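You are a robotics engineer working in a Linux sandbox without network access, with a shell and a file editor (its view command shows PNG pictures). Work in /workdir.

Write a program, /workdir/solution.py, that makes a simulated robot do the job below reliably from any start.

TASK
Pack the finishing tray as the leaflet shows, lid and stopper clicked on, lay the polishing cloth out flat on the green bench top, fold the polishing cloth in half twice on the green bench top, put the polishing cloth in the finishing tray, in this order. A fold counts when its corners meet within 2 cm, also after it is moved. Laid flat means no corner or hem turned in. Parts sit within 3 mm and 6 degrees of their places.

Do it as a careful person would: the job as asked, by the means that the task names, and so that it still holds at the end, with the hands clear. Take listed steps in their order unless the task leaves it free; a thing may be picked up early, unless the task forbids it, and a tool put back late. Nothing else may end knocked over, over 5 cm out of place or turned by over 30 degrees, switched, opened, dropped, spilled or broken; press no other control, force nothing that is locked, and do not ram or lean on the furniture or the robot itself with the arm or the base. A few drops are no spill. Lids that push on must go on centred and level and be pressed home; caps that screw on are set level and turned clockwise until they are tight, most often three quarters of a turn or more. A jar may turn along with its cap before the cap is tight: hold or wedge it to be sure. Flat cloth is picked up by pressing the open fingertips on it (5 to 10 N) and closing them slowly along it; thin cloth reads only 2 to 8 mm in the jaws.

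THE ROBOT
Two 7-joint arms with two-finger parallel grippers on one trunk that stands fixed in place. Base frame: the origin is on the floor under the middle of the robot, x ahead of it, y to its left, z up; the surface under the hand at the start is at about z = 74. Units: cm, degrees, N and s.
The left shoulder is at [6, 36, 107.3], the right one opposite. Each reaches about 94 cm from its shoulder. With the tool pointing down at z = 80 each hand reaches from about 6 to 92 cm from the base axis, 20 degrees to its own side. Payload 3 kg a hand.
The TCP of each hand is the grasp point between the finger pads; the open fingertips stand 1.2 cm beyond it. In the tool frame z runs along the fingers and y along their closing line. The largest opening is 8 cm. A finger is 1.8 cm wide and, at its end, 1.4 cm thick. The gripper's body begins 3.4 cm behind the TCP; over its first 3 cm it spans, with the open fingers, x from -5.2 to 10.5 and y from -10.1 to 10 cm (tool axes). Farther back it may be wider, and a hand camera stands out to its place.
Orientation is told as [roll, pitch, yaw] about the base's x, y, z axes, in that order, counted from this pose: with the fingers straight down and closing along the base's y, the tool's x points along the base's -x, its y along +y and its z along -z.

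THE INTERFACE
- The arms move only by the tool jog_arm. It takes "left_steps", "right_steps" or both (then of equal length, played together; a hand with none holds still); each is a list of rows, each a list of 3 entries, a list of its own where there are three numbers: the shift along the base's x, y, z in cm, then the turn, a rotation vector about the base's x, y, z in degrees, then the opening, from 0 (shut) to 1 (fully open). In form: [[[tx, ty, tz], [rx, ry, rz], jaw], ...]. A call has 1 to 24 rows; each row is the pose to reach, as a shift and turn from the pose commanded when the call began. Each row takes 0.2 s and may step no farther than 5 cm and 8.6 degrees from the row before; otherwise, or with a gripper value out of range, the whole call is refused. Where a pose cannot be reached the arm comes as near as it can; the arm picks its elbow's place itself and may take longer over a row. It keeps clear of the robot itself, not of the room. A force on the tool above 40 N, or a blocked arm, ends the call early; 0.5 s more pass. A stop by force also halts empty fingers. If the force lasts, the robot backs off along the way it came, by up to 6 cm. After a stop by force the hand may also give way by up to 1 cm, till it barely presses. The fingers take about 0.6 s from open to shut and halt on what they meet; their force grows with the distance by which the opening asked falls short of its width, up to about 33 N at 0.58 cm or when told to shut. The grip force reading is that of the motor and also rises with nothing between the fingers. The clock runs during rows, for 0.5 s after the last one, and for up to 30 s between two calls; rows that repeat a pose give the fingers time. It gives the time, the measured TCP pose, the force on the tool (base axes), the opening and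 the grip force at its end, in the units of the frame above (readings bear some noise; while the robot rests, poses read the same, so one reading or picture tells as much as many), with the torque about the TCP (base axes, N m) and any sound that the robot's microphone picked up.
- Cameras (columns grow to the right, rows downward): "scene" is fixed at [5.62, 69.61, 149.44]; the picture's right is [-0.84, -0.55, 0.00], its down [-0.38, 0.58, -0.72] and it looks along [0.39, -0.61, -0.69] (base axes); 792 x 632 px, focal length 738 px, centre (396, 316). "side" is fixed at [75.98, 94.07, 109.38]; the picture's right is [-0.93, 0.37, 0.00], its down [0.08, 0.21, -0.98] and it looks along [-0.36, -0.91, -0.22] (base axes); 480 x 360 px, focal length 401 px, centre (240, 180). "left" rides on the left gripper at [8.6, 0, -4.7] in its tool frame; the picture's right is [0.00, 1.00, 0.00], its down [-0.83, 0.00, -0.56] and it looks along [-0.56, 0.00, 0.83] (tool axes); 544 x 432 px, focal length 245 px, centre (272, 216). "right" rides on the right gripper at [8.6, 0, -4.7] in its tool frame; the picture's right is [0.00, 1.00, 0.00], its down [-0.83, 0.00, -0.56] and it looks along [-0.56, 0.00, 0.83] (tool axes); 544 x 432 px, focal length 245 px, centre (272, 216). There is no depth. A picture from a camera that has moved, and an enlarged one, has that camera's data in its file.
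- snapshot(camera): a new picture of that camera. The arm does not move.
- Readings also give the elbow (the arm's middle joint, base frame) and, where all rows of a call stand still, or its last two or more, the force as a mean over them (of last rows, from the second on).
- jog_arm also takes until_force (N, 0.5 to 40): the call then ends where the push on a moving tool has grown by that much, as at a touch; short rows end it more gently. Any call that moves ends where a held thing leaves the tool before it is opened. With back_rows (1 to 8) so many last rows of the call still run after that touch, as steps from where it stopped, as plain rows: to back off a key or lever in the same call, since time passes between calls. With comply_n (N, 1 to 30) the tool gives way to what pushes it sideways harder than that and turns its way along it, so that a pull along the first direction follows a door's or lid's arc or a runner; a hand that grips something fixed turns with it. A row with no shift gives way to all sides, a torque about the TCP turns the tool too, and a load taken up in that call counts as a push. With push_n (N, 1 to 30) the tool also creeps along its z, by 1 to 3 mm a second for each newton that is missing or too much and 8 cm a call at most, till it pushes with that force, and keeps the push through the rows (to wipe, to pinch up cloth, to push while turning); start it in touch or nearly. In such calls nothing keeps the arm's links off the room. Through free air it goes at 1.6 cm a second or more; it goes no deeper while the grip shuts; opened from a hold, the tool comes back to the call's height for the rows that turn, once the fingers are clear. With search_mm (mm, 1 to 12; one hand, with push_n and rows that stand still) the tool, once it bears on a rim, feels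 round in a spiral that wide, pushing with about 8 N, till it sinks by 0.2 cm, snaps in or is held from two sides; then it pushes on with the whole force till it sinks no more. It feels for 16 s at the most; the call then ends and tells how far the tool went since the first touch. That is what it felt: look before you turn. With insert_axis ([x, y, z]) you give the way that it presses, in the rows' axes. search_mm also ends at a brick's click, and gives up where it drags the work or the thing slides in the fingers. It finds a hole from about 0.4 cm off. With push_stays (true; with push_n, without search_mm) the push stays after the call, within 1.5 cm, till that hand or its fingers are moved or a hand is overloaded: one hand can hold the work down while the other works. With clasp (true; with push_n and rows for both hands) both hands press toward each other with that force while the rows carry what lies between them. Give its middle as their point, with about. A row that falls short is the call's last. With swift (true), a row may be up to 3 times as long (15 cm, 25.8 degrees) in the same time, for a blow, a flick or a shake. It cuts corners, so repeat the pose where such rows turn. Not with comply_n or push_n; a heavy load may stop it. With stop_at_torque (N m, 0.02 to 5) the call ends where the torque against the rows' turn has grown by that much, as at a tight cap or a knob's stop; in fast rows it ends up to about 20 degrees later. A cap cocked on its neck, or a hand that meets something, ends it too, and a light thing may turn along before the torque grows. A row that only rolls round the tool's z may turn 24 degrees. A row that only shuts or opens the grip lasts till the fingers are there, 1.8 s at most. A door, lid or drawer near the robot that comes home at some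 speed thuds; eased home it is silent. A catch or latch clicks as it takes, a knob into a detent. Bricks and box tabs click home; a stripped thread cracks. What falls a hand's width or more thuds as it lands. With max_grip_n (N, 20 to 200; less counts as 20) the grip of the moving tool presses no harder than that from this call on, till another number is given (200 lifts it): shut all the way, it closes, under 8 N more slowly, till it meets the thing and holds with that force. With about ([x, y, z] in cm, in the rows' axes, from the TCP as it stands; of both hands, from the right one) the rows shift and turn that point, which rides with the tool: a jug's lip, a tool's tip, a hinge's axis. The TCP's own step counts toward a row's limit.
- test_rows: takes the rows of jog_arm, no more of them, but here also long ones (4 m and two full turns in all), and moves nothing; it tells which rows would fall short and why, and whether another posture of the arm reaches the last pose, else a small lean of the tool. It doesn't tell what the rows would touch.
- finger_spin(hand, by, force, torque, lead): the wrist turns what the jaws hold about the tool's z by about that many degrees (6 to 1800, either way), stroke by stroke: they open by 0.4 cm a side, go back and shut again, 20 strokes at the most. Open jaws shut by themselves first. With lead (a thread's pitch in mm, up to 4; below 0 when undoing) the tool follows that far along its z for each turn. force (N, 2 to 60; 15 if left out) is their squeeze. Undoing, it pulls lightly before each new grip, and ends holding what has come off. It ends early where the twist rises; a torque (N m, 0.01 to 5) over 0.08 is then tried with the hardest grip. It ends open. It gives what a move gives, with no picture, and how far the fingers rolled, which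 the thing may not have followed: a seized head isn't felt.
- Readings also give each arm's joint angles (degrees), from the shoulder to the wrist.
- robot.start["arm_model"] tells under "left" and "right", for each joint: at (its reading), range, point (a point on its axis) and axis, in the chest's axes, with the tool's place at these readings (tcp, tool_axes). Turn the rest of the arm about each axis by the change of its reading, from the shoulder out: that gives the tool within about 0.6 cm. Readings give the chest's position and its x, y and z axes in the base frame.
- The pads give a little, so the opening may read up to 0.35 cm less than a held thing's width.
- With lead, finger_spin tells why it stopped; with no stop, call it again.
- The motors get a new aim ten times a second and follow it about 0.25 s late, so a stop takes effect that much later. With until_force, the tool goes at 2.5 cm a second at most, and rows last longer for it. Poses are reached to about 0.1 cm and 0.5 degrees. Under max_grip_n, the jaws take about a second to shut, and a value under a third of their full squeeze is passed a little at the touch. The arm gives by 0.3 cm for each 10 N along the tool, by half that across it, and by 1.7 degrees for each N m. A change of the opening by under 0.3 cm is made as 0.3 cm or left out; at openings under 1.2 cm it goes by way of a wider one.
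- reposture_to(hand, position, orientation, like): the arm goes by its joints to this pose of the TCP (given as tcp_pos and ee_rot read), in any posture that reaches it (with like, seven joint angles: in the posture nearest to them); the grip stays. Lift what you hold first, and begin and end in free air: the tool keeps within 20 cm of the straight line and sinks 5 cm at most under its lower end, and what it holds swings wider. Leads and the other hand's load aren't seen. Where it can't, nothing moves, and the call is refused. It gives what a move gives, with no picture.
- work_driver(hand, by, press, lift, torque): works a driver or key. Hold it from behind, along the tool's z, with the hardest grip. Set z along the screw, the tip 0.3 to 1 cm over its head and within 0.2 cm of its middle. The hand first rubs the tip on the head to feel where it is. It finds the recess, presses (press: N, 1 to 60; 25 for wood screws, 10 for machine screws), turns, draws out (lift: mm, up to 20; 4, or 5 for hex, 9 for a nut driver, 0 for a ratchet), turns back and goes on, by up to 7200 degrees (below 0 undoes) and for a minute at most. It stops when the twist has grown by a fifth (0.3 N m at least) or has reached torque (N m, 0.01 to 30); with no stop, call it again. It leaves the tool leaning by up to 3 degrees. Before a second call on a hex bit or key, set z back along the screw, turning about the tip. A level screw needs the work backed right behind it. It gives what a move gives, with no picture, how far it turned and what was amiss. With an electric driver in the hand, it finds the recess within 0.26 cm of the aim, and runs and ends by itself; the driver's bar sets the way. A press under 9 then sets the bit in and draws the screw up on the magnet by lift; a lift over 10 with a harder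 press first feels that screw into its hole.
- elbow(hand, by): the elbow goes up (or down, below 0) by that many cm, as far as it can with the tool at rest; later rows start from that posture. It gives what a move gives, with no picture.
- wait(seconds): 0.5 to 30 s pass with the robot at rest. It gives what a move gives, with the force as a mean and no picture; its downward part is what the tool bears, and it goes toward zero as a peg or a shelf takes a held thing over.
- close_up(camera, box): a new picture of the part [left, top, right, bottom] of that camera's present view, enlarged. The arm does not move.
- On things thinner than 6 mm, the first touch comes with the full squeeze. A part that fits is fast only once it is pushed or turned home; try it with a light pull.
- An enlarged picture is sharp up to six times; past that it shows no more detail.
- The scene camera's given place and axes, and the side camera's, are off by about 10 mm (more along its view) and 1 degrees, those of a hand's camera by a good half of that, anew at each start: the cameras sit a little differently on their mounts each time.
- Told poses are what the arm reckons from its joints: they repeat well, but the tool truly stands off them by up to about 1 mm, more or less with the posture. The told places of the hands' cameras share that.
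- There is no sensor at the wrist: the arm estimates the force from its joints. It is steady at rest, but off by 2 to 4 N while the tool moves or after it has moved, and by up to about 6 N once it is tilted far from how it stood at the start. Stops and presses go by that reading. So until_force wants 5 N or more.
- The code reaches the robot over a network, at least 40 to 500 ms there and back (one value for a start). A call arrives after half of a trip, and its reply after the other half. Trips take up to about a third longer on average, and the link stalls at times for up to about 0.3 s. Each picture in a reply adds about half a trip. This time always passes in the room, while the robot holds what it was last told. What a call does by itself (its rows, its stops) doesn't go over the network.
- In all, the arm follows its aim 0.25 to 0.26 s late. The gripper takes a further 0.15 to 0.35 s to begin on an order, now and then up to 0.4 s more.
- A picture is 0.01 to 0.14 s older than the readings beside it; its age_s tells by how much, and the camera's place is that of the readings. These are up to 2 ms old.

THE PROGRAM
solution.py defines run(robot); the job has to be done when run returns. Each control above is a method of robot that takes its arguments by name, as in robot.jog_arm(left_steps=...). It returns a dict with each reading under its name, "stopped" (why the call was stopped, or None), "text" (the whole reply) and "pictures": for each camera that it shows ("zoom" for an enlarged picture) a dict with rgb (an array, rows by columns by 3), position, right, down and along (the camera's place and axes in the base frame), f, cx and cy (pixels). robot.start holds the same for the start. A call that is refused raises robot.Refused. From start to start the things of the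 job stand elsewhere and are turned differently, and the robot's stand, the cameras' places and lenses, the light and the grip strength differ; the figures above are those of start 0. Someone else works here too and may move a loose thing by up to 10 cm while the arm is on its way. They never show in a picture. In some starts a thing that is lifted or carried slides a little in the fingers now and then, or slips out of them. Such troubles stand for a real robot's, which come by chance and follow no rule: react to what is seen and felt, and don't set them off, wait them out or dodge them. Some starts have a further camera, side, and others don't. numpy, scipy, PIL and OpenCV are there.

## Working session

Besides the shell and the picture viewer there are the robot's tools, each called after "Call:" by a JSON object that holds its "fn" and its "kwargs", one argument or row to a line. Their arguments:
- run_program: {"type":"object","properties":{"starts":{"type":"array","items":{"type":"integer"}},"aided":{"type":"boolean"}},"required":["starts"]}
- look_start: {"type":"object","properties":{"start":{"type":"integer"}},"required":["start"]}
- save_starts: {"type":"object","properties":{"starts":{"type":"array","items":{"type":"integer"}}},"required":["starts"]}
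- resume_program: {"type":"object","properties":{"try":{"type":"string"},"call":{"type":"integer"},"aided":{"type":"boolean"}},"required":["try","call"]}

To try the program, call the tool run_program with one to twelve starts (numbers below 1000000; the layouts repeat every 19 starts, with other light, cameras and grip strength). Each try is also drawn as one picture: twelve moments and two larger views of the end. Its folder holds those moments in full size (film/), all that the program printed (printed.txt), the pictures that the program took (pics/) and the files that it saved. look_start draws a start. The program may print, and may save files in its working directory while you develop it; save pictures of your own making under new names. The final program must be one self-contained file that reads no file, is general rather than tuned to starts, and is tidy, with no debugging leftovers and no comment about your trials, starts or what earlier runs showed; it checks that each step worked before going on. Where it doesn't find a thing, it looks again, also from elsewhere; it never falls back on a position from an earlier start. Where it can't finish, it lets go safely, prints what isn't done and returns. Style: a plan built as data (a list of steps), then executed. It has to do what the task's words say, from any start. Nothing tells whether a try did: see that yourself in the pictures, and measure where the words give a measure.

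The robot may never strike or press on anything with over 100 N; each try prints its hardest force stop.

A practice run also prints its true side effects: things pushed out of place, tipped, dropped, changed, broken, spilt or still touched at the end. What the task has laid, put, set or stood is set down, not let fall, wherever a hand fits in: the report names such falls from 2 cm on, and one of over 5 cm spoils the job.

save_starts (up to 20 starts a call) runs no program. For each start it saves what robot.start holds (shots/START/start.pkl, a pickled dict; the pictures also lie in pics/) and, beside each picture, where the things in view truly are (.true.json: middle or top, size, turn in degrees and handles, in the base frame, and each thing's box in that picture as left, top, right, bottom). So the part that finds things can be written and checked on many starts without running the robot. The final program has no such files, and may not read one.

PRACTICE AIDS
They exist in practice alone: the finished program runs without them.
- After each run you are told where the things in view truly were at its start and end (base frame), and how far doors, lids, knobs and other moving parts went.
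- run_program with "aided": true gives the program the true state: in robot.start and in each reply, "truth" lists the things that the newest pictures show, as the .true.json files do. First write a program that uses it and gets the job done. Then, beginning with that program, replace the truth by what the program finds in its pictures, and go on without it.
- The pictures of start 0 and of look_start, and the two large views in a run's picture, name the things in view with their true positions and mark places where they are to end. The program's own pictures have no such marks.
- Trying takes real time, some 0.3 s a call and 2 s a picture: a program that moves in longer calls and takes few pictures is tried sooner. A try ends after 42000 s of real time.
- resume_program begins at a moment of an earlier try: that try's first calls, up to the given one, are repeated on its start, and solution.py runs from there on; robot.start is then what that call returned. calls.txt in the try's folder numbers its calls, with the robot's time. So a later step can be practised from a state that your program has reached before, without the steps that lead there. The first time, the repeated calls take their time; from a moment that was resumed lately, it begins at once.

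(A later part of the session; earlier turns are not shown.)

```bash
cd /workdir && cat src/f_pack.py; cat build.sh res.sh brief.sh; cat exp/f1.py
```

```text
# ---------------------------------------------------------------- packing the tray

HOVER = 9.0
STAND_OFF = 4.0
ERECTING_PITCH = 40.0
CARRY_GAP = 1.4


@dataclass
class Grasp:
    """A way to take a part and the tilt to set it down in; it is ready if the part can go straight into the tray."""
    cost: float
    hand: str
    position: np.ndarray
    axes: np.ndarray
    width: float
    tilt: float
    ready: bool


def hover_pose(top, axes):
    """A pose from which the camera sees this point well, clear of the fingers and what they hold."""
    return at(top[:2] - STAND_OFF * unit(axes[:2, 0]), max(top[2] + HOVER, 85.5)), axes


def top_of(part, place):
    return at(place.point(z=part.height / 2), body_points(part, place)[:, 2].max())


def grips(hand, part, place):
    """(yaw, pitch, position, width, tilt to set down in) for each way in which the fingers fit the part as it is."""
    around = bearing(place.foot - SHOULDER[hand]) + np.arange(-170, 171, 10)
    if place.tilt == 0:
        width, height = part.grip
        return [(yaw, pitch, place.foot + UP * (height + np.sin(np.radians(abs(pitch)))), width, 0)
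                for pitch in (0, 15, -15, 30, -30) for yaw in (around if part.round else (place.yaw, place.yaw + 180))]
    width, head = part.head[0], place.point(z=part.head[1])
    if place.tilt == 180:
        return [(yaw, pitch, head + UP * 1.0, width, -100 if pitch < -20 else 180) for yaw in around for pitch in (-25, 0, 20)]
    if part is TIN:
        return [(place.yaw + 180, -10, head + UP * 0.5, width, 35)] + [
            (place.yaw + side, pitch, head + UP * 1.0, part.height, 90) for side in (90, -90) for pitch in (15, -15)]
    erecting = (place.yaw, ERECTING_PITCH, head - 0.55 * tool(place.yaw, ERECTING_PITCH)[:, 2], width, 0)
    body = (head, width) if part is STOPPER else (place.point(z=3.4), part.grip[0])
    return [erecting] + [(place.yaw + flip, pitch, body[0] + UP * 0.3, body[1], place.tilt)
                         for flip in (0, 180) for pitch in (0, 15)]


def grasps(hand, part, place, obstacles):
    """The hand's possible grasps of the part, best first."""
    top, found = top_of(part, place), []
    obstacles = obstacles[np.linalg.norm(obstacles[:, :2] - top[:2], axis=1) < 30]
    for yaw, pitch, position, width, tilt in grips(hand, part, place):
        axes = tool(yaw, pitch)
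        hover = hover_pose(top, axes)
        ready = hand == "right" and (pitch == place.tilt == 0 or part is STOPPER and pitch == ERECTING_PITCH)
        if not (reachable(hand, position, axes) and reachable(hand, *hover)):
            continue
        gap = min(clearance(obstacles, position, axes, width + 2.0), clearance(obstacles, *hover, FULL_OPEN))
        if gap > 0.2:
            lean = -1.5 if pitch == ERECTING_PITCH else abs(pitch) / 10
            swivel = abs(wrap(yaw - 0.7 * bearing(place.foot - SHOULDER[hand]))) / 60
            cost = swivel + lean + 3 * max(0, 2.0 - gap) + 3 * (not ready) + 6 * (tilt == 180)
            found.append(Grasp(cost, hand, position, axes, width, tilt, ready))
    return sorted(found, key=lambda grasp: grasp.cost)


class Packer:
    """Moves the kit's parts from the bench into the tray."""

    def __init__(self, site):
        self.site, self.rig = site, site.rig
        self.packed, self.unreached, self.tried, self.clicked = [], [], set(), set()
        self.part = self.grasp = self.offset = self.attitude = self.imprint = None

    def find(self, part, misses):
        """Look over the whole bench again, and from elsewhere if need be; a spot missed twice is ruled out."""
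        site = self.site
        ruled_out = [(part, a) for k, a in enumerate(misses) if any(np.linalg.norm(a - b) < 2.0 for b in misses[:k])]
        for apart, z in ((27.0, 112.0), (17.0, 104.0), (38.0, 106.0)):
            site.map_things(site.overview(apart, z), [p for p in PARTS if p not in self.packed], ruled_out + self.unreached)
            if part in site.places:
                return
        raise Trouble(f"the {part.name} is not in sight")

    def options(self, part):
        """The possible grasps, best first; if there are none, those that brush the top of the heaped cloth."""
        site = self.site
        for give in (0.0, 2.5):
            obstacles = site.obstacles(part, give)
            found = [grasp for h in HANDS for grasp in grasps(h, part, site.places[part], obstacles)]
            if found:
                break
        return sorted(found, key=lambda grasp: grasp.cost)

    def make_room(self, part):
        """Move the loose part that stands nearest to this one to a free spot."""
        places = self.site.places
        gaps = {other: np.linalg.norm(places[other].foot - places[part].foot) for other in places
                if other is not part and other not in self.packed and self.options(other)}
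        if min(gaps.values(), default=np.inf) > 18:
            raise Trouble(f"no hand fits round the {part.name}")
        self.pick_up(min(gaps, key=gaps.get))
        self.relay()

    def measure(self, hand, part, guess):
        """The part's exact place from the hand's present pose, or None if it is not near the guess."""
        middle = guess.point(z=part.height / 2)
        view = self.rig.close_look(hand, middle, max(part.radius, part.height / 2) + 4.5)
        return recognise(view, part, self.site.ground(middle))

    def pick_up(self, part):
        """Find the part and take it with the hand that suits it best."""
        rig, site, misses = self.rig, self.site, []
        for _ in range(9):
            if part not in site.places:
                self.find(part, misses)
            options = self.options(part)
            if not options:
                self.make_room(part)
                continue
            aim = options[0]
            site.park(OTHER[aim.hand])
            guess = site.places.pop(part)
            self.unreached.append((part, guess.foot))
            site.travel(aim.hand, *hover_pose(top_of(part, guess), aim.axes), jaw=1.0)
            self.unreached.pop()
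            place = self.measure(aim.hand, part, guess)
            log("measured", part.name, place, truth(rig, part.name))
            if place is None:
                misses.append(guess.foot[:2])
                continue
            site.places[part] = place
            options = self.options(part)
            near = [g for g in options if g.hand == aim.hand and g.cost < options[0].cost + 1.5
                    and angle_between(g.axes, rig.axes(g.hand)) < 25]
            if near and self.take(part, site.places.pop(part), near[0]):
                return
        raise Trouble(f"the {part.name} could not be picked up")

    def fetch(self, part):
        """Get the part into the right hand, by way of a better spot on the bench where that is needed."""
        for _ in range(5):
            self.pick_up(part)
            if self.grasp.ready:
                return
            self.relay()
        raise Trouble(f"the {part.name} could not be stood up")

    def take(self, part, place, grasp):
        """Close the fingers on the part; False if it has been moved meanwhile or was missed."""
        rig, hand = self.rig, grasp.hand
        opening = min(1.0, (grasp.width + 2.0) / FULL_OPEN)
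        above = at(grasp.position, top_of(part, place)[2] + tip_height(grasp.axes) + 1.5)
        rig.follow({hand: [(at(above, rig.pos(hand)[2]), grasp.axes, opening), (above, None, None)]}, step=3.0)
        view = rig.close_look(hand, place.point(z=part.height / 2), max(part.radius, part.height / 2) + 3.0)
        again = refine(view, part.outlines, place, 0.7)
        if (again.score > 0.13 and np.linalg.norm(again.foot - place.foot) < 0.45
                and not rig.move(hand, grasp.position, grasp.axes, step=0.5, until_force=9.0)["stopped"]):
            rig.follow({hand: [(None, None, (grasp.width + 0.3) / FULL_OPEN), (None, None, 0.0)]})
            axes = rig.axes(hand)
            yaw = yaw_of(hand, axes)
            quarters = round(wrap(place.yaw - yaw) / 90) if place.tilt % 180 else 0
            self.part, self.grasp = part, grasp
            self.offset = (place.foot - rig.pos(hand)) @ axes * [1, 0, 1]
            self.attitude = axes.T @ Place(place.foot, yaw + 90 * quarters, place.tilt).axes
            if self.holding():
                view = rig.look(hand)
                inside = silhouette(view, part.hull, place)
                self.imprint = inside, edge_grain(view)[inside]
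                in_hand(self, "taken")
                return True
            rig.move(hand, jaw=opening)
        self.part = None
        rig.move(hand, above + UP * HOVER)
        return False

    def holding(self):
        return abs(self.rig.width(self.grasp.hand) - self.grasp.width + 0.1) < 0.45

    def has_slid(self):
        """Whether the load's edges no longer lie where the camera saw them at the grip; it is then taken to hang lower."""
        (inside, before), hand = self.imprint, self.grasp.hand
        now = edge_grain(self.rig.look(hand))[inside]
        match = np.vdot(before, now).real / (np.linalg.norm(before) * np.linalg.norm(now))
        log("match", self.part.name, round(match, 2))
        in_hand(self, "held")
        if match < 0.4:
            self.offset = self.offset - 1.2 * UP @ self.rig.axes(hand)
        return match < 0.4

    def tool_pose(self, place):
        """The tool pose that puts the held part in this place."""
        axes = place.axes @ self.attitude.T
        return place.foot - axes @ self.offset, axes

    def route(self, position, axes, bends):
        """Poses that carry the load there on a bent line, each as low as the things beneath it allow."""
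        rig, hand = self.rig, self.grasp.hand
        start, clutter, obstacles = rig.pos(hand), self.site.clutter(), self.site.obstacles()
        way, load = position[:2] - start[:2], self.offset + self.part.hull @ self.attitude.T
        poses, heights = [], []
        for share in np.linspace(0, 1, int(np.linalg.norm(way) / 2.5) + 6):
            xy = start[:2] + share * way + bends @ np.sin(np.pi * share * np.array([1, 2])) * across(unit(way))
            now = between(hand, rig.axes(hand), axes, share)
            hang = max(-(load @ now[2]).min(), tip_height(now), -hand_points(np.zeros(3), now)[:, 2].min())
            beneath = np.linalg.norm(clutter[:, :2] - xy, axis=1) < np.linalg.norm(load @ now[:2].T, axis=1).max() + 1.5
            z = clutter[beneath, 2].max(initial=BENCH_Z) + CARRY_GAP + hang
            near = obstacles[np.linalg.norm(obstacles[:, :2] - xy, axis=1) < 30]
            while z < 112 and clearance(near, at(xy, z), now, self.grasp.width) < 1.2:
                z += 0.8
            poses.append((xy, now))
            heights.append(z)
        heights = np.array(heights)
        heights[-1] = max(heights[-1], position[2])
        steps = np.abs(np.subtract.outer(*[np.arange(len(heights))] * 2))
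        heights = (heights - 3.5 * np.maximum(steps - 1, 0)).max(1)
        return [(at(xy, z), now, None) for (xy, now), z in zip(poses, heights)]

    def way_to(self, position, axes):
        """The route there that keeps the load lowest over the bench."""
        def cost(bends, path):
            points = np.array([pose[0] for pose in path])
            overhang = np.maximum(self.site.bench[0][0] + 7 - points[:, 0], 0)
            awkward = [not reachable(self.grasp.hand, *pose[:2]) for pose in path]
            return points[:, 2].sum() + np.abs(bends).sum() / 3 + 2 * overhang.sum() + 10 * np.sum(awkward)

        routes = [(bends, self.route(position, axes, bends)) for bends in product((0, 6, -6, 12, -12), (0, 5, -5))]
        return min(routes, key=lambda route: cost(*route))[1] + [(position, axes, None)]

    def carry(self, path):
        rig, hand = self.rig, self.grasp.hand
        rig.follow({hand: path}, step=3.0)
        if self.holding() and np.linalg.norm(rig.pos(hand) - path[-1][0]) > 1.5:
            self.site.recover(hand, *path[-1][:2])
        if not self.holding():
            raise Trouble(f"the {self.part.name} left the fingers")

    def touch_down(self, hand, position, axes):
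        """Lower the hand gently to the first touch, at most a little past this pose; how far above it that was."""
        self.rig.move(hand, position - UP * 1.3, axes, step=0.3, until_force=6.0)
        return self.rig.pos(hand)[2] - position[2]

    def let_go(self):
        rig, hand = self.rig, self.grasp.hand
        rig.move(hand, jaw=(self.grasp.width + 1.4) / FULL_OPEN)
        rig.move(hand, rig.pos(hand) + UP * HOVER, step=2.0)
        self.part = None

    def relay(self):
        """Set the held part down on a free spot, in an attitude nearer to the one that the right hand needs."""
        site, part, hand, tilt = self.site, self.part, self.grasp.hand, self.grasp.tilt
        points = site.obstacles()
        wish = np.array([np.clip(site.leaflet[:, 0].min() - 17, 40.0, 48.0), max(site.tray.foot[1] + 30, -4.0)])
        spots = np.array([wish + (dx, dy) for dx in np.arange(-10, 11, 2.0) for dy in np.arange(-10, 25, 2.0)])
        spots = spots[site.open_bench(spots, 6.0)]
        room = np.array([np.linalg.norm(points[:, :2] - xy, axis=1).min() for xy in spots])
        for xy in spots[np.argsort(np.linalg.norm(spots - wish, axis=1) + 6 * np.maximum(0, 12.5 - room))][:40]:
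            for yaw in (-20, 20, -60, -100, 60, -160, 160, 100):
                place = resting(part, at(xy, BENCH_Z), yaw, tilt)
                position, axes = self.tool_pose(place)
                rise = max(0.0, BENCH_Z + 0.2 - hand_points(position, axes)[:, 2].min())
                after = resting(part, at(xy, BENCH_Z), yaw + 180 * (tilt < 0), 90 if tilt < 0 else 0 if tilt < 45 else tilt)
                if (rise < 1.5 and reachable(hand, position, axes)
                        and clearance(points, position, axes, self.grasp.width + 1.4) > 1.0
                        and any(g.ready or after.tilt for g in grasps("right", part, after, points)[:1])):
                    self.carry(self.way_to(position + UP * (rise + CARRY_GAP), axes))
                    self.touch_down(hand, position + UP * (rise + 1.3 * (rise > 0)), axes)
                    self.let_go()
                    site.places[part] = after
                    return
        raise Trouble(f"there is no room to set the {part.name} down")

    def home(self, part):
        """Where the leaflet shows the part."""
        if part in CAP_SEATS:
            base, rise = CAP_SEATS[part]
            return Place(self.site.places[base].foot + UP * rise, self.site.tray.yaw)
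        tray = self.site.tray
        return Place(tray.point(POCKETS[part], POCKET_FLOOR), tray.yaw + (0.0 if part.round else 90.0))

    def inspect(self, part):
        """Look down on the part's place, measuring the tray and what is packed in it; the enlarged picture."""
        rig, site = self.rig, self.site
        site.view_tray()
        top = self.home(CAP_SEATS.get(part, [part])[0]).foot
        top[2] = self.home(part).foot[2] + part.height
        site.travel("right", *hover_pose(top, tool(site.tray.yaw)), jaw=1.0, height=max(top[2] + HOVER, rig.pos("right")[2], 91.0))
        site.tray = refine(rig.look("right"), TRAY_OUTLINES[1:], site.tray, 0.8, 1.0)
        log("tray", site.tray)
        for packed in self.packed:
            site.places[packed] = self.home(packed)
        return rig.close_look("right", self.home(part).point(z=part.height / 2), part.radius + 4.0)

    def sighted(self, part, view):
        """Whether the picture shows the part in its place; its exact place is then noted."""
        home = self.home(part)
        seen = refine(view, part.outlines, home, 0.6)
        share = painted_share(view, part, seen)
        log("sighted", part.name, np.round(seen.foot - home.foot, 2), round(seen.score, 2), round(share, 2), truth(self.rig, part.name))
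        if seen.score < 0.24 or share < 0.6 or np.linalg.norm(seen.foot - home.foot) > 0.45:
            return False
        if part is BLOCK and not self.feel_top(part, home, back_off=True):
            return False
        self.site.places[part] = seen
        return True

    def feel_top(self, part, home, back_off=False):
        """Whether the shut fingertips meet the part's top at the height that it has in its place."""
        rig, axes = self.rig, tool(home.yaw)
        position = home.point(z=part.height + TIP)
        rig.follow({"right": [(position + UP * 7, axes, 0.0)] + [(position + UP * 1.8, axes, 0.0)] * 2}, step=2.0)
        early = self.touch_down("right", position, axes)
        log("felt", part.name, round(early, 2))
        if back_off:
            rig.move("right", position + UP * 7)
        return abs(early) < 0.9

    def insert(self, part, home):
        """Lower the held part into its pocket, or on to its base, and let go of it."""
        rig = self.rig
        base, rise = CAP_SEATS.get(part, (None, POCKET_FLOOR))
        depth = (base.height if base else TRAY_HEIGHT) - rise
        position, axes = self.tool_pose(home)
        path = self.way_to(position + UP * (depth + CARRY_GAP), axes)
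        rim = max(np.argmax([self.site.on_tray(pose[0], part.radius + 1.0) for pose in path]), 1)
        for leg, strict in ((path[:rim], True), (path[rim:], part in CAP_SEATS)):
            self.carry(leg)
            if self.has_slid() and strict:
                raise Trouble(f"the {part.name} slid in the fingers")
        for _ in range(3):
            rig.move("right", position + UP * (depth + 0.5), axes, step=1.0, until_force=8.0)
            if np.linalg.norm((rig.pos("right") - position)[:2]) < 0.06:
                break
        if self.touch_down("right", position, axes) > depth / 2:
            self.push(12.0, search_mm=5, insert_axis=[0, 0, -1])
        log(part.name, "short", round(rig.pos("right")[2] - position[2], 2), rig.heard)
        if not -1.0 < rig.pos("right")[2] - position[2] < depth / 2:
            rig.move("right", rig.pos("right") + UP * 2.5)
            raise Trouble(f"the {part.name} does not go into its place")
        self.let_go()

    def push(self, force, **search):
        still = [[[0, 0, 0], [0, 0, 0], self.rig.jaw["right"]]] * 8
        self.rig.call("jog_arm", right_steps=still, push_n=force, **search)

    def press_home(self, part, home):
        """Press on the middle of the cap with the shut fingertips until it clicks."""
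        rig = self.rig
        if self.feel_top(part, home):
            for force in (18.0, 30.0):
                if "snap" not in rig.heard:
                    self.push(force)
        log(part.name, "pressed", rig.heard)
        rig.move("right", rig.pos("right") + UP * 4)

    def pack(self, part):
        """Put the part where the leaflet shows it, and click it on if it is a cap."""
        rig, site = self.rig, self.site
        view = self.inspect(part)
        if part in CAP_SEATS:
            base = CAP_SEATS[part][0]
            site.places[base] = refine(view, base.outlines, site.places[base], 0.4)
        home, rig.heard = self.home(part), ""
        if part not in self.tried or not self.sighted(part, view):
            self.tried.add(part)
            self.fetch(part)
            rig.heard = ""
            self.insert(part, home)
        if part in CAP_SEATS and "snap" not in rig.heard:
            self.press_home(part, home)
        if "snap" in rig.heard:
            self.clicked.add(part)
        if not self.sighted(part, self.inspect(part)):
            raise Trouble(f"the {part.name} does not sit in its place")
        if part in CAP_SEATS and part not in self.clicked:
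            raise Trouble(f"the {part.name} has not clicked on")
        self.packed.append(part)

    def put_aside(self):
        """After a failed step, set down what the hand may still hold: on a free spot, or else where it is."""
        try:
            if self.part is not None and self.holding():
                self.relay()
        finally:
            if self.part is not None and self.holding():
                hand = self.grasp.hand
                self.touch_down(hand, at(self.rig.pos(hand), BENCH_Z + 3), self.rig.axes(hand))
                self.let_go()
            self.part = None
#!/bin/bash
# usage: build.sh [experiment file]   (no argument: the final program)
cd /workdir
if [ -n "$1" ]; then cat src/[a-y]_*.py exp/common.py "$1" > solution.py
else cat src/[a-y]_*.py | grep -vE '^ *(log|note|mark|rel|keep|in_hand|tag)\(' > solution.py; fi
python3 -m py_compile solution.py && wc -l solution.py
#!/bin/bash
cd /workdir; date; for r in $(ls runs | tail -$1); do echo == $r; grep -E "VARIANT|apart|pinched|STAGE|TROUBLE|limit|look2" runs/$r/log.txt | cut -c1-200; done
#!/bin/bash
# usage: brief.sh N -> short story of the newest N runs
cd /workdir; for r in $(ls runs | tail -$1); do echo "== $r"; python3 - runs/$r/log.txt <<'PY'
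import sys,re
out=[]
for l in open(sys.argv[1]):
    l=l.strip()
    m=re.match(r'CLOTH #(\d+) look(\d+) (.*?) ?A([\d.]+) slack ([\d.]+)',l)
    if m:
        t=m.group(3); x=re.search(r'\| (pairs \S+ \S+|spread \S+)',l)
        out.append('%s%s %s%s'%(m.group(2)+':',re.sub(r' -?\d\d$','',t),m.group(4)[1:] if m.group(4)<'1' else m.group(4),' '+x.group(1) if x and 'fold' in t else '')); n=m.group(1)
    elif l.startswith('CLOTH') and 'tray' in l: x=re.search(r'\| (pairs \S+ \S+|spread \S+)',l); out.append('tray '+(x.group(1) if x else ''))
    elif l.startswith('size'): out.append(l[l.index('excess'):])
    elif l.startswith(('TROUBLE','FAILED','PACKED')): out.append('\n  '+l[:110]+'\n  ')
    elif l.startswith('DONE') and 'cloth' in l: out.append('<%s #%s>'%(l.split()[1].upper(),n))
    elif 'passed its limit' in l: out.append('!!%s %sN'%(l.split()[0],re.search(r'limit at (\d*)',l).group(1)))
print(' | '.join(out))
PY
done
ROUNDS = 14
def run(robot):
    rig = Rig(robot); rig.last_truth = robot.start.get("truth", [])
    site = Workplace(rig); plan = make_plan(site)
    for s in plan[6:]: s.tries = 2
    try:
        left = execute(robot, plan[:6]); save_site(site); log("PACKED", not left, rig.n)
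        if not left: left = execute(robot, plan[6:])
        site.lift_hands(); print("undone", [s.goal for s in left])
    except Exception as e:
        print(traceback.format_exc()[-600:]); log("FAILED", repr(e))
```

```bash
cd /workdir && cat src/e_bench.py; ls exp; ls; ls runs* | tail -15
```

```text
# ---------------------------------------------------------------- the workplace

LEAFLET_RISE = np.array([13.4, 0.0, 26.5])
HEAP_HEIGHT = 7.5


def clearance(points, position, axes, opening):
    """The gap between the hand, with its fingers this far apart, and the points."""
    local = (points - position) @ axes
    local[:, 1] = np.abs(local[:, 1])
    half = opening / 2
    boxes = (((-1.0, half, -1.0), (1.0, half + 1.5, TIP)), ((-1.1, half, -3.4), (1.1, half + 2.7, -1.0)),
             ((-3.6, 0, -11.0), (3.6, 10.3, -3.4)), ((-5.4, 0, -10.0), (10.8, 3.0, -3.4)),
             ((-6.5, 0, -28.0), (6.5, 6.5, -9.0)))
    return min(np.linalg.norm(np.maximum(0, np.maximum(low - local, local - high)), axis=1).min()
               for low, high in map(np.array, boxes))


def hand_points(position, axes):
    """Points on the hand and wrist, for the other hand to keep clear of."""
    body = [[x, y, z] for x in (-3.6, 3.6) for y in np.linspace(-10.3, 10.3, 7) for z in (-3.4, -7, -11)]
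    camera = [[x, y, z] for x in (-5.4, 7, 10.8) for y in (-3, 3) for z in (-3.4, -10)]
    wrist = [ring(6.5, z)[::6] for z in (-12, -20, -28)]
    return position + np.vstack([body, camera, *wrist]) @ axes.T


def arm_line(hand, position, axes):
    """Points along the middle of the wrist and the forearm, with the elbow up."""
    wrist = position - 20.7 * axes[:, 2]
    back = SHOULDER[hand] - wrist
    joint = wrist + 8.8 * unit(back - (back @ axes[:, 2]) * axes[:, 2])
    elbow = (joint + SHOULDER[hand]) / 2 + UP * np.sqrt(max(36 ** 2 - stretch(hand, position, axes) ** 2 / 4, 0))
    bends = (position - 10 * axes[:, 2], wrist - 5 * axes[:, 2], joint, elbow)
    return np.vstack([np.linspace(a, b, 10) for a, b in zip(bends, bends[1:])])


def arms_apart(left, right):
    """Whether the two hands can take these poses at once."""
    gaps = np.linalg.norm(arm_line("left", *left)[:, None] - arm_line("right", *right), axis=-1)
    return gaps.min() > 14.5 and clearance(hand_points(*left), *right, FULL_OPEN / 2) > 1.8


def body_points(part, place):
    """Points on the part's surface, to keep clear of."""
    if part.round:
        layers = [ring(1.2 if part is BOTTLE and z > 6.5 else part.radius, z)[::2]
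                  for z in np.arange(part.height, 0, -0.7)]
    else:
        layers = [[[x, y, z] for x in np.linspace(-2, 2, 5) for y in np.linspace(-2.8, 2.8, 7)]
                  for z in np.arange(part.height, 0, -0.9)]
    return place.foot + np.concatenate(layers) @ place.axes.T


def eye_pose(point, yaw, pitch):
    """The tool pose that puts the hand's camera at this point."""
    axes = tool(yaw, pitch)
    return np.asarray(point, float) - axes @ CAMERA_IN_TOOL, axes


class Workplace:
    """What is known of the bench and the things on it, and moves that keep clear of them."""

    def __init__(self, rig):
        self.rig = rig
        self.grid = Grid((10, -80), (105, 68), 0.25)
        self.bench = self.leaflet = self.tray = None
        self.places = {}
        self.heap = np.zeros((0, 3))

    def backdrop(self):
        """Points on the leaflet, on the one that stands in line with it on the next bench, and on the wall behind them."""
        border = np.array([self.leaflet[:, 0].min() - 3, self.bench[0][1]])
        slope = np.linspace(0, 1, 22)[:, None] * LEAFLET_RISE
        feet = np.vstack([np.linspace(*self.leaflet, 30), np.linspace(border, border - [0, 30], 12)])
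        faces = [at(foot, BENCH_Z) + slope for foot in feet]
        flanks = [at(foot, BENCH_Z) + slope * [1, 1, share] for foot in (*self.leaflet, border) for share in np.arange(0, 1, 0.15)]
        wall = [[self.bench[1][0], y, z] for y in np.arange(-80, 70, 4.0) for z in np.arange(75, 135, 4.0)]
        return np.vstack([*faces, *flanks, wall])

    def clutter(self, but=None, give=0.0):
        """Points on the tray's rim, the heaped cloth (pressed down by as much as it may give) and the parts."""
        rim = np.array([[x, y, TRAY_HEIGHT] for x in np.linspace(-15, 15, 31) for y in np.linspace(-11.5, 11.5, 24)
                        if x > 6.9 or x < -14 or abs(y) > 10.6])
        parts = [body_points(part, place) for part, place in self.places.items() if part is not but]
        return np.vstack([self.tray.foot + rim @ self.tray.axes.T, self.heap - UP * give, *parts])

    def obstacles(self, but=None, give=0.0):
        return np.vstack([self.backdrop(), self.clutter(but, give)])

    def tray_local(self, xy):
        return (np.asarray(xy, float)[..., :2] - self.tray.foot[:2]) @ self.tray.axes[:2, :2]

    def in_bay(self, xy, margin=0.0):
        return np.all(np.abs(self.tray_local(xy) - CLOTH_BAY) < BAY_SIDE / 2 - margin, -1)

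    def on_tray(self, xy, margin=0.0):
        return np.all(np.abs(self.tray_local(xy)) < np.array(TRAY_SIZE) / 2 + margin, -1)

    def ground(self, xy):
        """The points of the bench, the tray's bay or its pocketed shelf on which things would rest here."""
        xy = np.asarray(xy, float)[..., :2]
        shelf = self.tray_local(xy)[..., 0] > CLOTH_BAY[0] + BAY_SIDE / 2
        z = BENCH_Z + self.on_tray(xy) * np.where(shelf, TRAY_HEIGHT, BAY_FLOOR)
        return np.concatenate([xy, z[..., None]], -1)

    def open_bench(self, xy, margin=0.0):
        """Whether these points are on the green top, off the tray and not under the leaflet."""
        xy = np.asarray(xy, float)[..., :2]
        inside = np.all((xy > self.bench[0] + margin) & (xy < self.bench[1] - margin), -1)
        face = np.interp(xy[..., 1], self.leaflet[:, 1], self.leaflet[:, 0])
        behind = ((xy[..., 0] > face - margin) & (xy[..., 1] > self.leaflet[0, 1] - margin)
                  & (xy[..., 1] < self.leaflet[1, 1] + margin))
        return inside & ~self.on_tray(xy, margin) & ~behind

    def travel(self, hand, position, axes, jaw=None, height=None):
        """Go up, across and down, at a height that clears the leaflet."""
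        rig = self.rig
        start, first = rig.pos(hand), rig.axes(hand)
        height = max(start[2], position[2]) if height is None else height
        backdrop = self.backdrop()
        poses = [(start + share * (position - start), between(hand, first, axes, share))
                 for share in np.linspace(0.1, 0.9, 9)]
        while height < 112 and min(clearance(backdrop, at(p, height), a, FULL_OPEN) for p, a in poses) < 1.0:
            height += 2.0
        path = [(at(start, height), None, None)] if abs(height - start[2]) > 0.3 else []
        path += [(at(poses[4][0], height), poses[4][1], jaw), (at(position, height), axes, jaw)]
        if abs(height - position[2]) > 0.01:
            path.append((position, axes, jaw))
        if "force" in (rig.follow({hand: path})["stopped"] or ""):
            raise Trouble(f"the {hand} hand met something on its way")
        if np.linalg.norm(rig.pos(hand) - position) > 1.5:
            self.recover(hand, position, axes)

    def recover(self, hand, position, axes):
        """Reach a pose in free air by way of the joints after the straight way fell short."""
        rig = self.rig
        rig.move(hand, at(rig.pos(hand), max(rig.pos(hand)[2], 100.0)))
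        if rig.repose(hand, at(position, max(position[2], 100.0)), axes):
            rig.move(hand, position, axes)
        if np.linalg.norm(rig.pos(hand) - position) > 1.5:
            raise Trouble(f"the {hand} hand cannot reach {np.round(position)}")

    def park(self, hand):
        """Put the hand up and out of the other one's way."""
        rest = np.array([38.0, 58.0 * SIDE[hand], 116.0])
        if np.linalg.norm(self.rig.pos(hand) - rest) > 2:
            self.travel(hand, rest, tool(), height=max(self.rig.pos(hand)[2], 102.0))

    def lift_hands(self, z=102.0):
        rig = self.rig
        if min(rig.pos(h)[2] for h in HANDS) < z - 1:
            rig.follow({h: [(at(rig.pos(h), max(rig.pos(h)[2], z)), None, None)] for h in HANDS})

    def views_from(self, poses):
        """Bring both open hands to these poses, high over the bench, and take their pictures."""
        rig = self.rig
        self.lift_hands()
        crowded = 20 - (rig.pos("left") - rig.pos("right"))[1]
        if crowded > 1:
            rig.follow({h: [(rig.pos(h) + LEFTWARD * SIDE[h] * crowded / 2, None, None)] for h in HANDS})
        rig.follow({h: [((rig.pos(h) + position) / 2, between(h, rig.axes(h), axes, 0.5), 1.0), (position, axes, 1.0)]
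                    for h, (position, axes) in poses.items()})
        for h, (position, axes) in poses.items():
            if np.linalg.norm(rig.pos(h) - position) > 6 or angle_between(rig.axes(h), axes) > 15:
                self.recover(h, position, axes)
        return [rig.look(h) for h in HANDS]

    def overview(self, apart=27.0, z=112.0):
        """Pictures of the whole bench from both hands."""
        return [view for x, pitch in ((52.0, -5.0), (46.0, 28.0)) for view in
                self.views_from({h: (np.array([x, apart * SIDE[h], z]), tool(0, pitch)) for h in HANDS})]

    def map_fixtures(self, views):
        bench = find_bench(views, self.grid)
        leaflet, tray = find_leaflet(views, self.grid, bench), find_tray(views, self.grid)
        if leaflet is None or tray is None:
            raise Trouble("the tray or the leaflet is not in sight")
        self.bench, self.leaflet, self.tray = bench, leaflet, tray

    def view_tray(self):
        """Measure the tray from straight above with the right hand; the picture."""
        for _ in range(2):
            self.park("left")
            was = self.tray.foot
            self.travel("right", *eye_pose(was + UP * 36, 0, 21), jaw=1.0)
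            view = self.rig.look("right")
            found = (refine(view, TRAY_OUTLINES, self.tray, 1.5, 2.0), find_tray([view], self.grid))
            self.tray = max(filter(None, found), key=lambda place: place.score)
            log("view_tray", self.tray.foot, "%.1f %.2f" % (self.tray.yaw, self.tray.score))
            if self.tray.score > 0.25 and np.linalg.norm(self.tray.foot - was) < 4:
                return view
            self.map_fixtures(self.overview())
        raise Trouble("the tray cannot be measured")

    def map_things(self, views, parts, ruled_out=()):
        """Note where these parts and the cloth lie, on the open bench or on the tray."""
        ground = self.ground(self.grid.points(BENCH_Z))
        allowed = self.open_bench(ground, 0.5)
        yellow = (vote(views, self.grid, "yellow", BENCH_Z + 2) > 0.4) & allowed
        cloth = largest(ndimage.binary_opening(yellow, np.ones((5, 5))))
        cells = self.grid.world(np.argwhere(cloth[::4, ::4]) * 4, BENCH_Z)
        depth = ndimage.distance_transform_edt(cloth)[::4, ::4][cloth[::4, ::4]] * self.grid.cell
        tops = np.minimum(3.5 + 1.5 * depth, HEAP_HEIGHT)
        self.heap = np.vstack([cells + np.outer(tops * share, UP) for share in (0.3, 0.65, 1.0)])
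        allowed &= ~ndimage.binary_erosion(cloth, iterations=8)
        allowed &= self.open_bench(ground, 3.0) | (ground[..., 0] < self.leaflet[:, 0].max() + 2)
        self.places = {part: place for part, place in self.places.items() if part not in parts}
        for part in sorted(parts, key=lambda part: part is TIN):
            cells = allowed | (self.on_tray(ground, -0.8) & (part is not BLOCK))
            taken = [(place.foot, other.radius + 1.0) for other, place in self.places.items()]
            for xy, radius in taken + [(xy, 2.5) for missed, xy in ruled_out if missed is part]:
                cells = cells & (np.linalg.norm(ground[..., :2] - xy[:2], axis=-1) > radius)
            place = spot(part, views, self.grid, ground, cells)
            if place is not None:
                self.places[part] = place

    def calibrate(self):
        """Find each hand camera's true seat from views of the bench's speckle."""
        rig = self.rig
        x = float(np.clip(self.leaflet[:, 0].min() - 20, 40, 50))
        low = self.tray.foot[1] + 16
        centres = {"left": np.array([x, low + 44]), "right": np.array([x, low])}
        views = {h: [] for h in HANDS}
        for shift, z, yaw, pitch in (((2, 0), 104, 0, 25), ((2, -8), 87, 0, 0), ((2, 8), 87, 0, 0),
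                                     ((0, 6), 89, -75, 10), ((2, 0), 88, 0, 30), ((0, -6), 89, 75, 10)):
            rig.follow({h: [(at(centres[h] + shift, z), tool(yaw, pitch), 1.0)] for h in HANDS})
            for h in HANDS:
                views[h].append(rig.look(h))
        rig.follow({h: [(at(centres[h], 100), tool(), 1.0)] for h in HANDS})
        for h in HANDS:
            correction, misfit, _ = fit_mount(views[h], centres[h])
            if misfit > 0.1 or np.abs(correction).max() > 3.0:
                raise Trouble(f"the {h} camera's views of the bench do not agree")
            rig.correction[h] = correction

    def survey(self):
        rig = self.rig
        rig.gain = {}
        views = self.overview()
        rig.gain = {h: white_balance(views[k::2]) for k, h in enumerate(HANDS)}
        for view, hand in zip(views, HANDS * 2):
            view.rgb = np.clip(view.rgb * rig.gain[hand], 0, 255).astype(np.uint8)
        self.map_fixtures(views)
        self.calibrate()
        views = self.overview()
        self.map_fixtures(views)
        self.map_things(views, PARTS)
c1.py
c10.py
c11.py
c12.py
c13.py
c14.py
c2.py
c3.py
c4.py
c5.py
c6.py
c7.py
c8.py
c9.py
common.py
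e1.py
e10.py
e2.py
e3.py
e4.py
e5.py
e6.py
e7.py
e8.py
e9.py
f1.py
g1.py
g2.py
g3.py
s1.py
s2.py
s3.py
__pycache__
brief.sh
build.sh
crop.py
dev.py
ed.py
exp
folder.txt
last.py
last.sh
lg.sh
pics
res.sh
runs
sheet.py
shots
show.sh
solution.py
src
src_old1
src_old10
src_old2
src_old3
src_old4
src_old5
src_old6
src_old7
src_old8
src_old9
st1.py
st2.py
start0
t1.py
t10.py
t11.py
t12.py
t13.py
t14.py
t15.py
t16.py
t2.py
t3.py
t4.py
t5.py
t6.py
t7.py
t8.py
t9.py
v
variant.txt
variants.txt
164_start7
165_start3
166_start7
167_start7
168_start7
169_start3
170_start7
171_start3
172_start3
173_start3
174_start3
175_start3
176_start7
177_start3
178_start7
```

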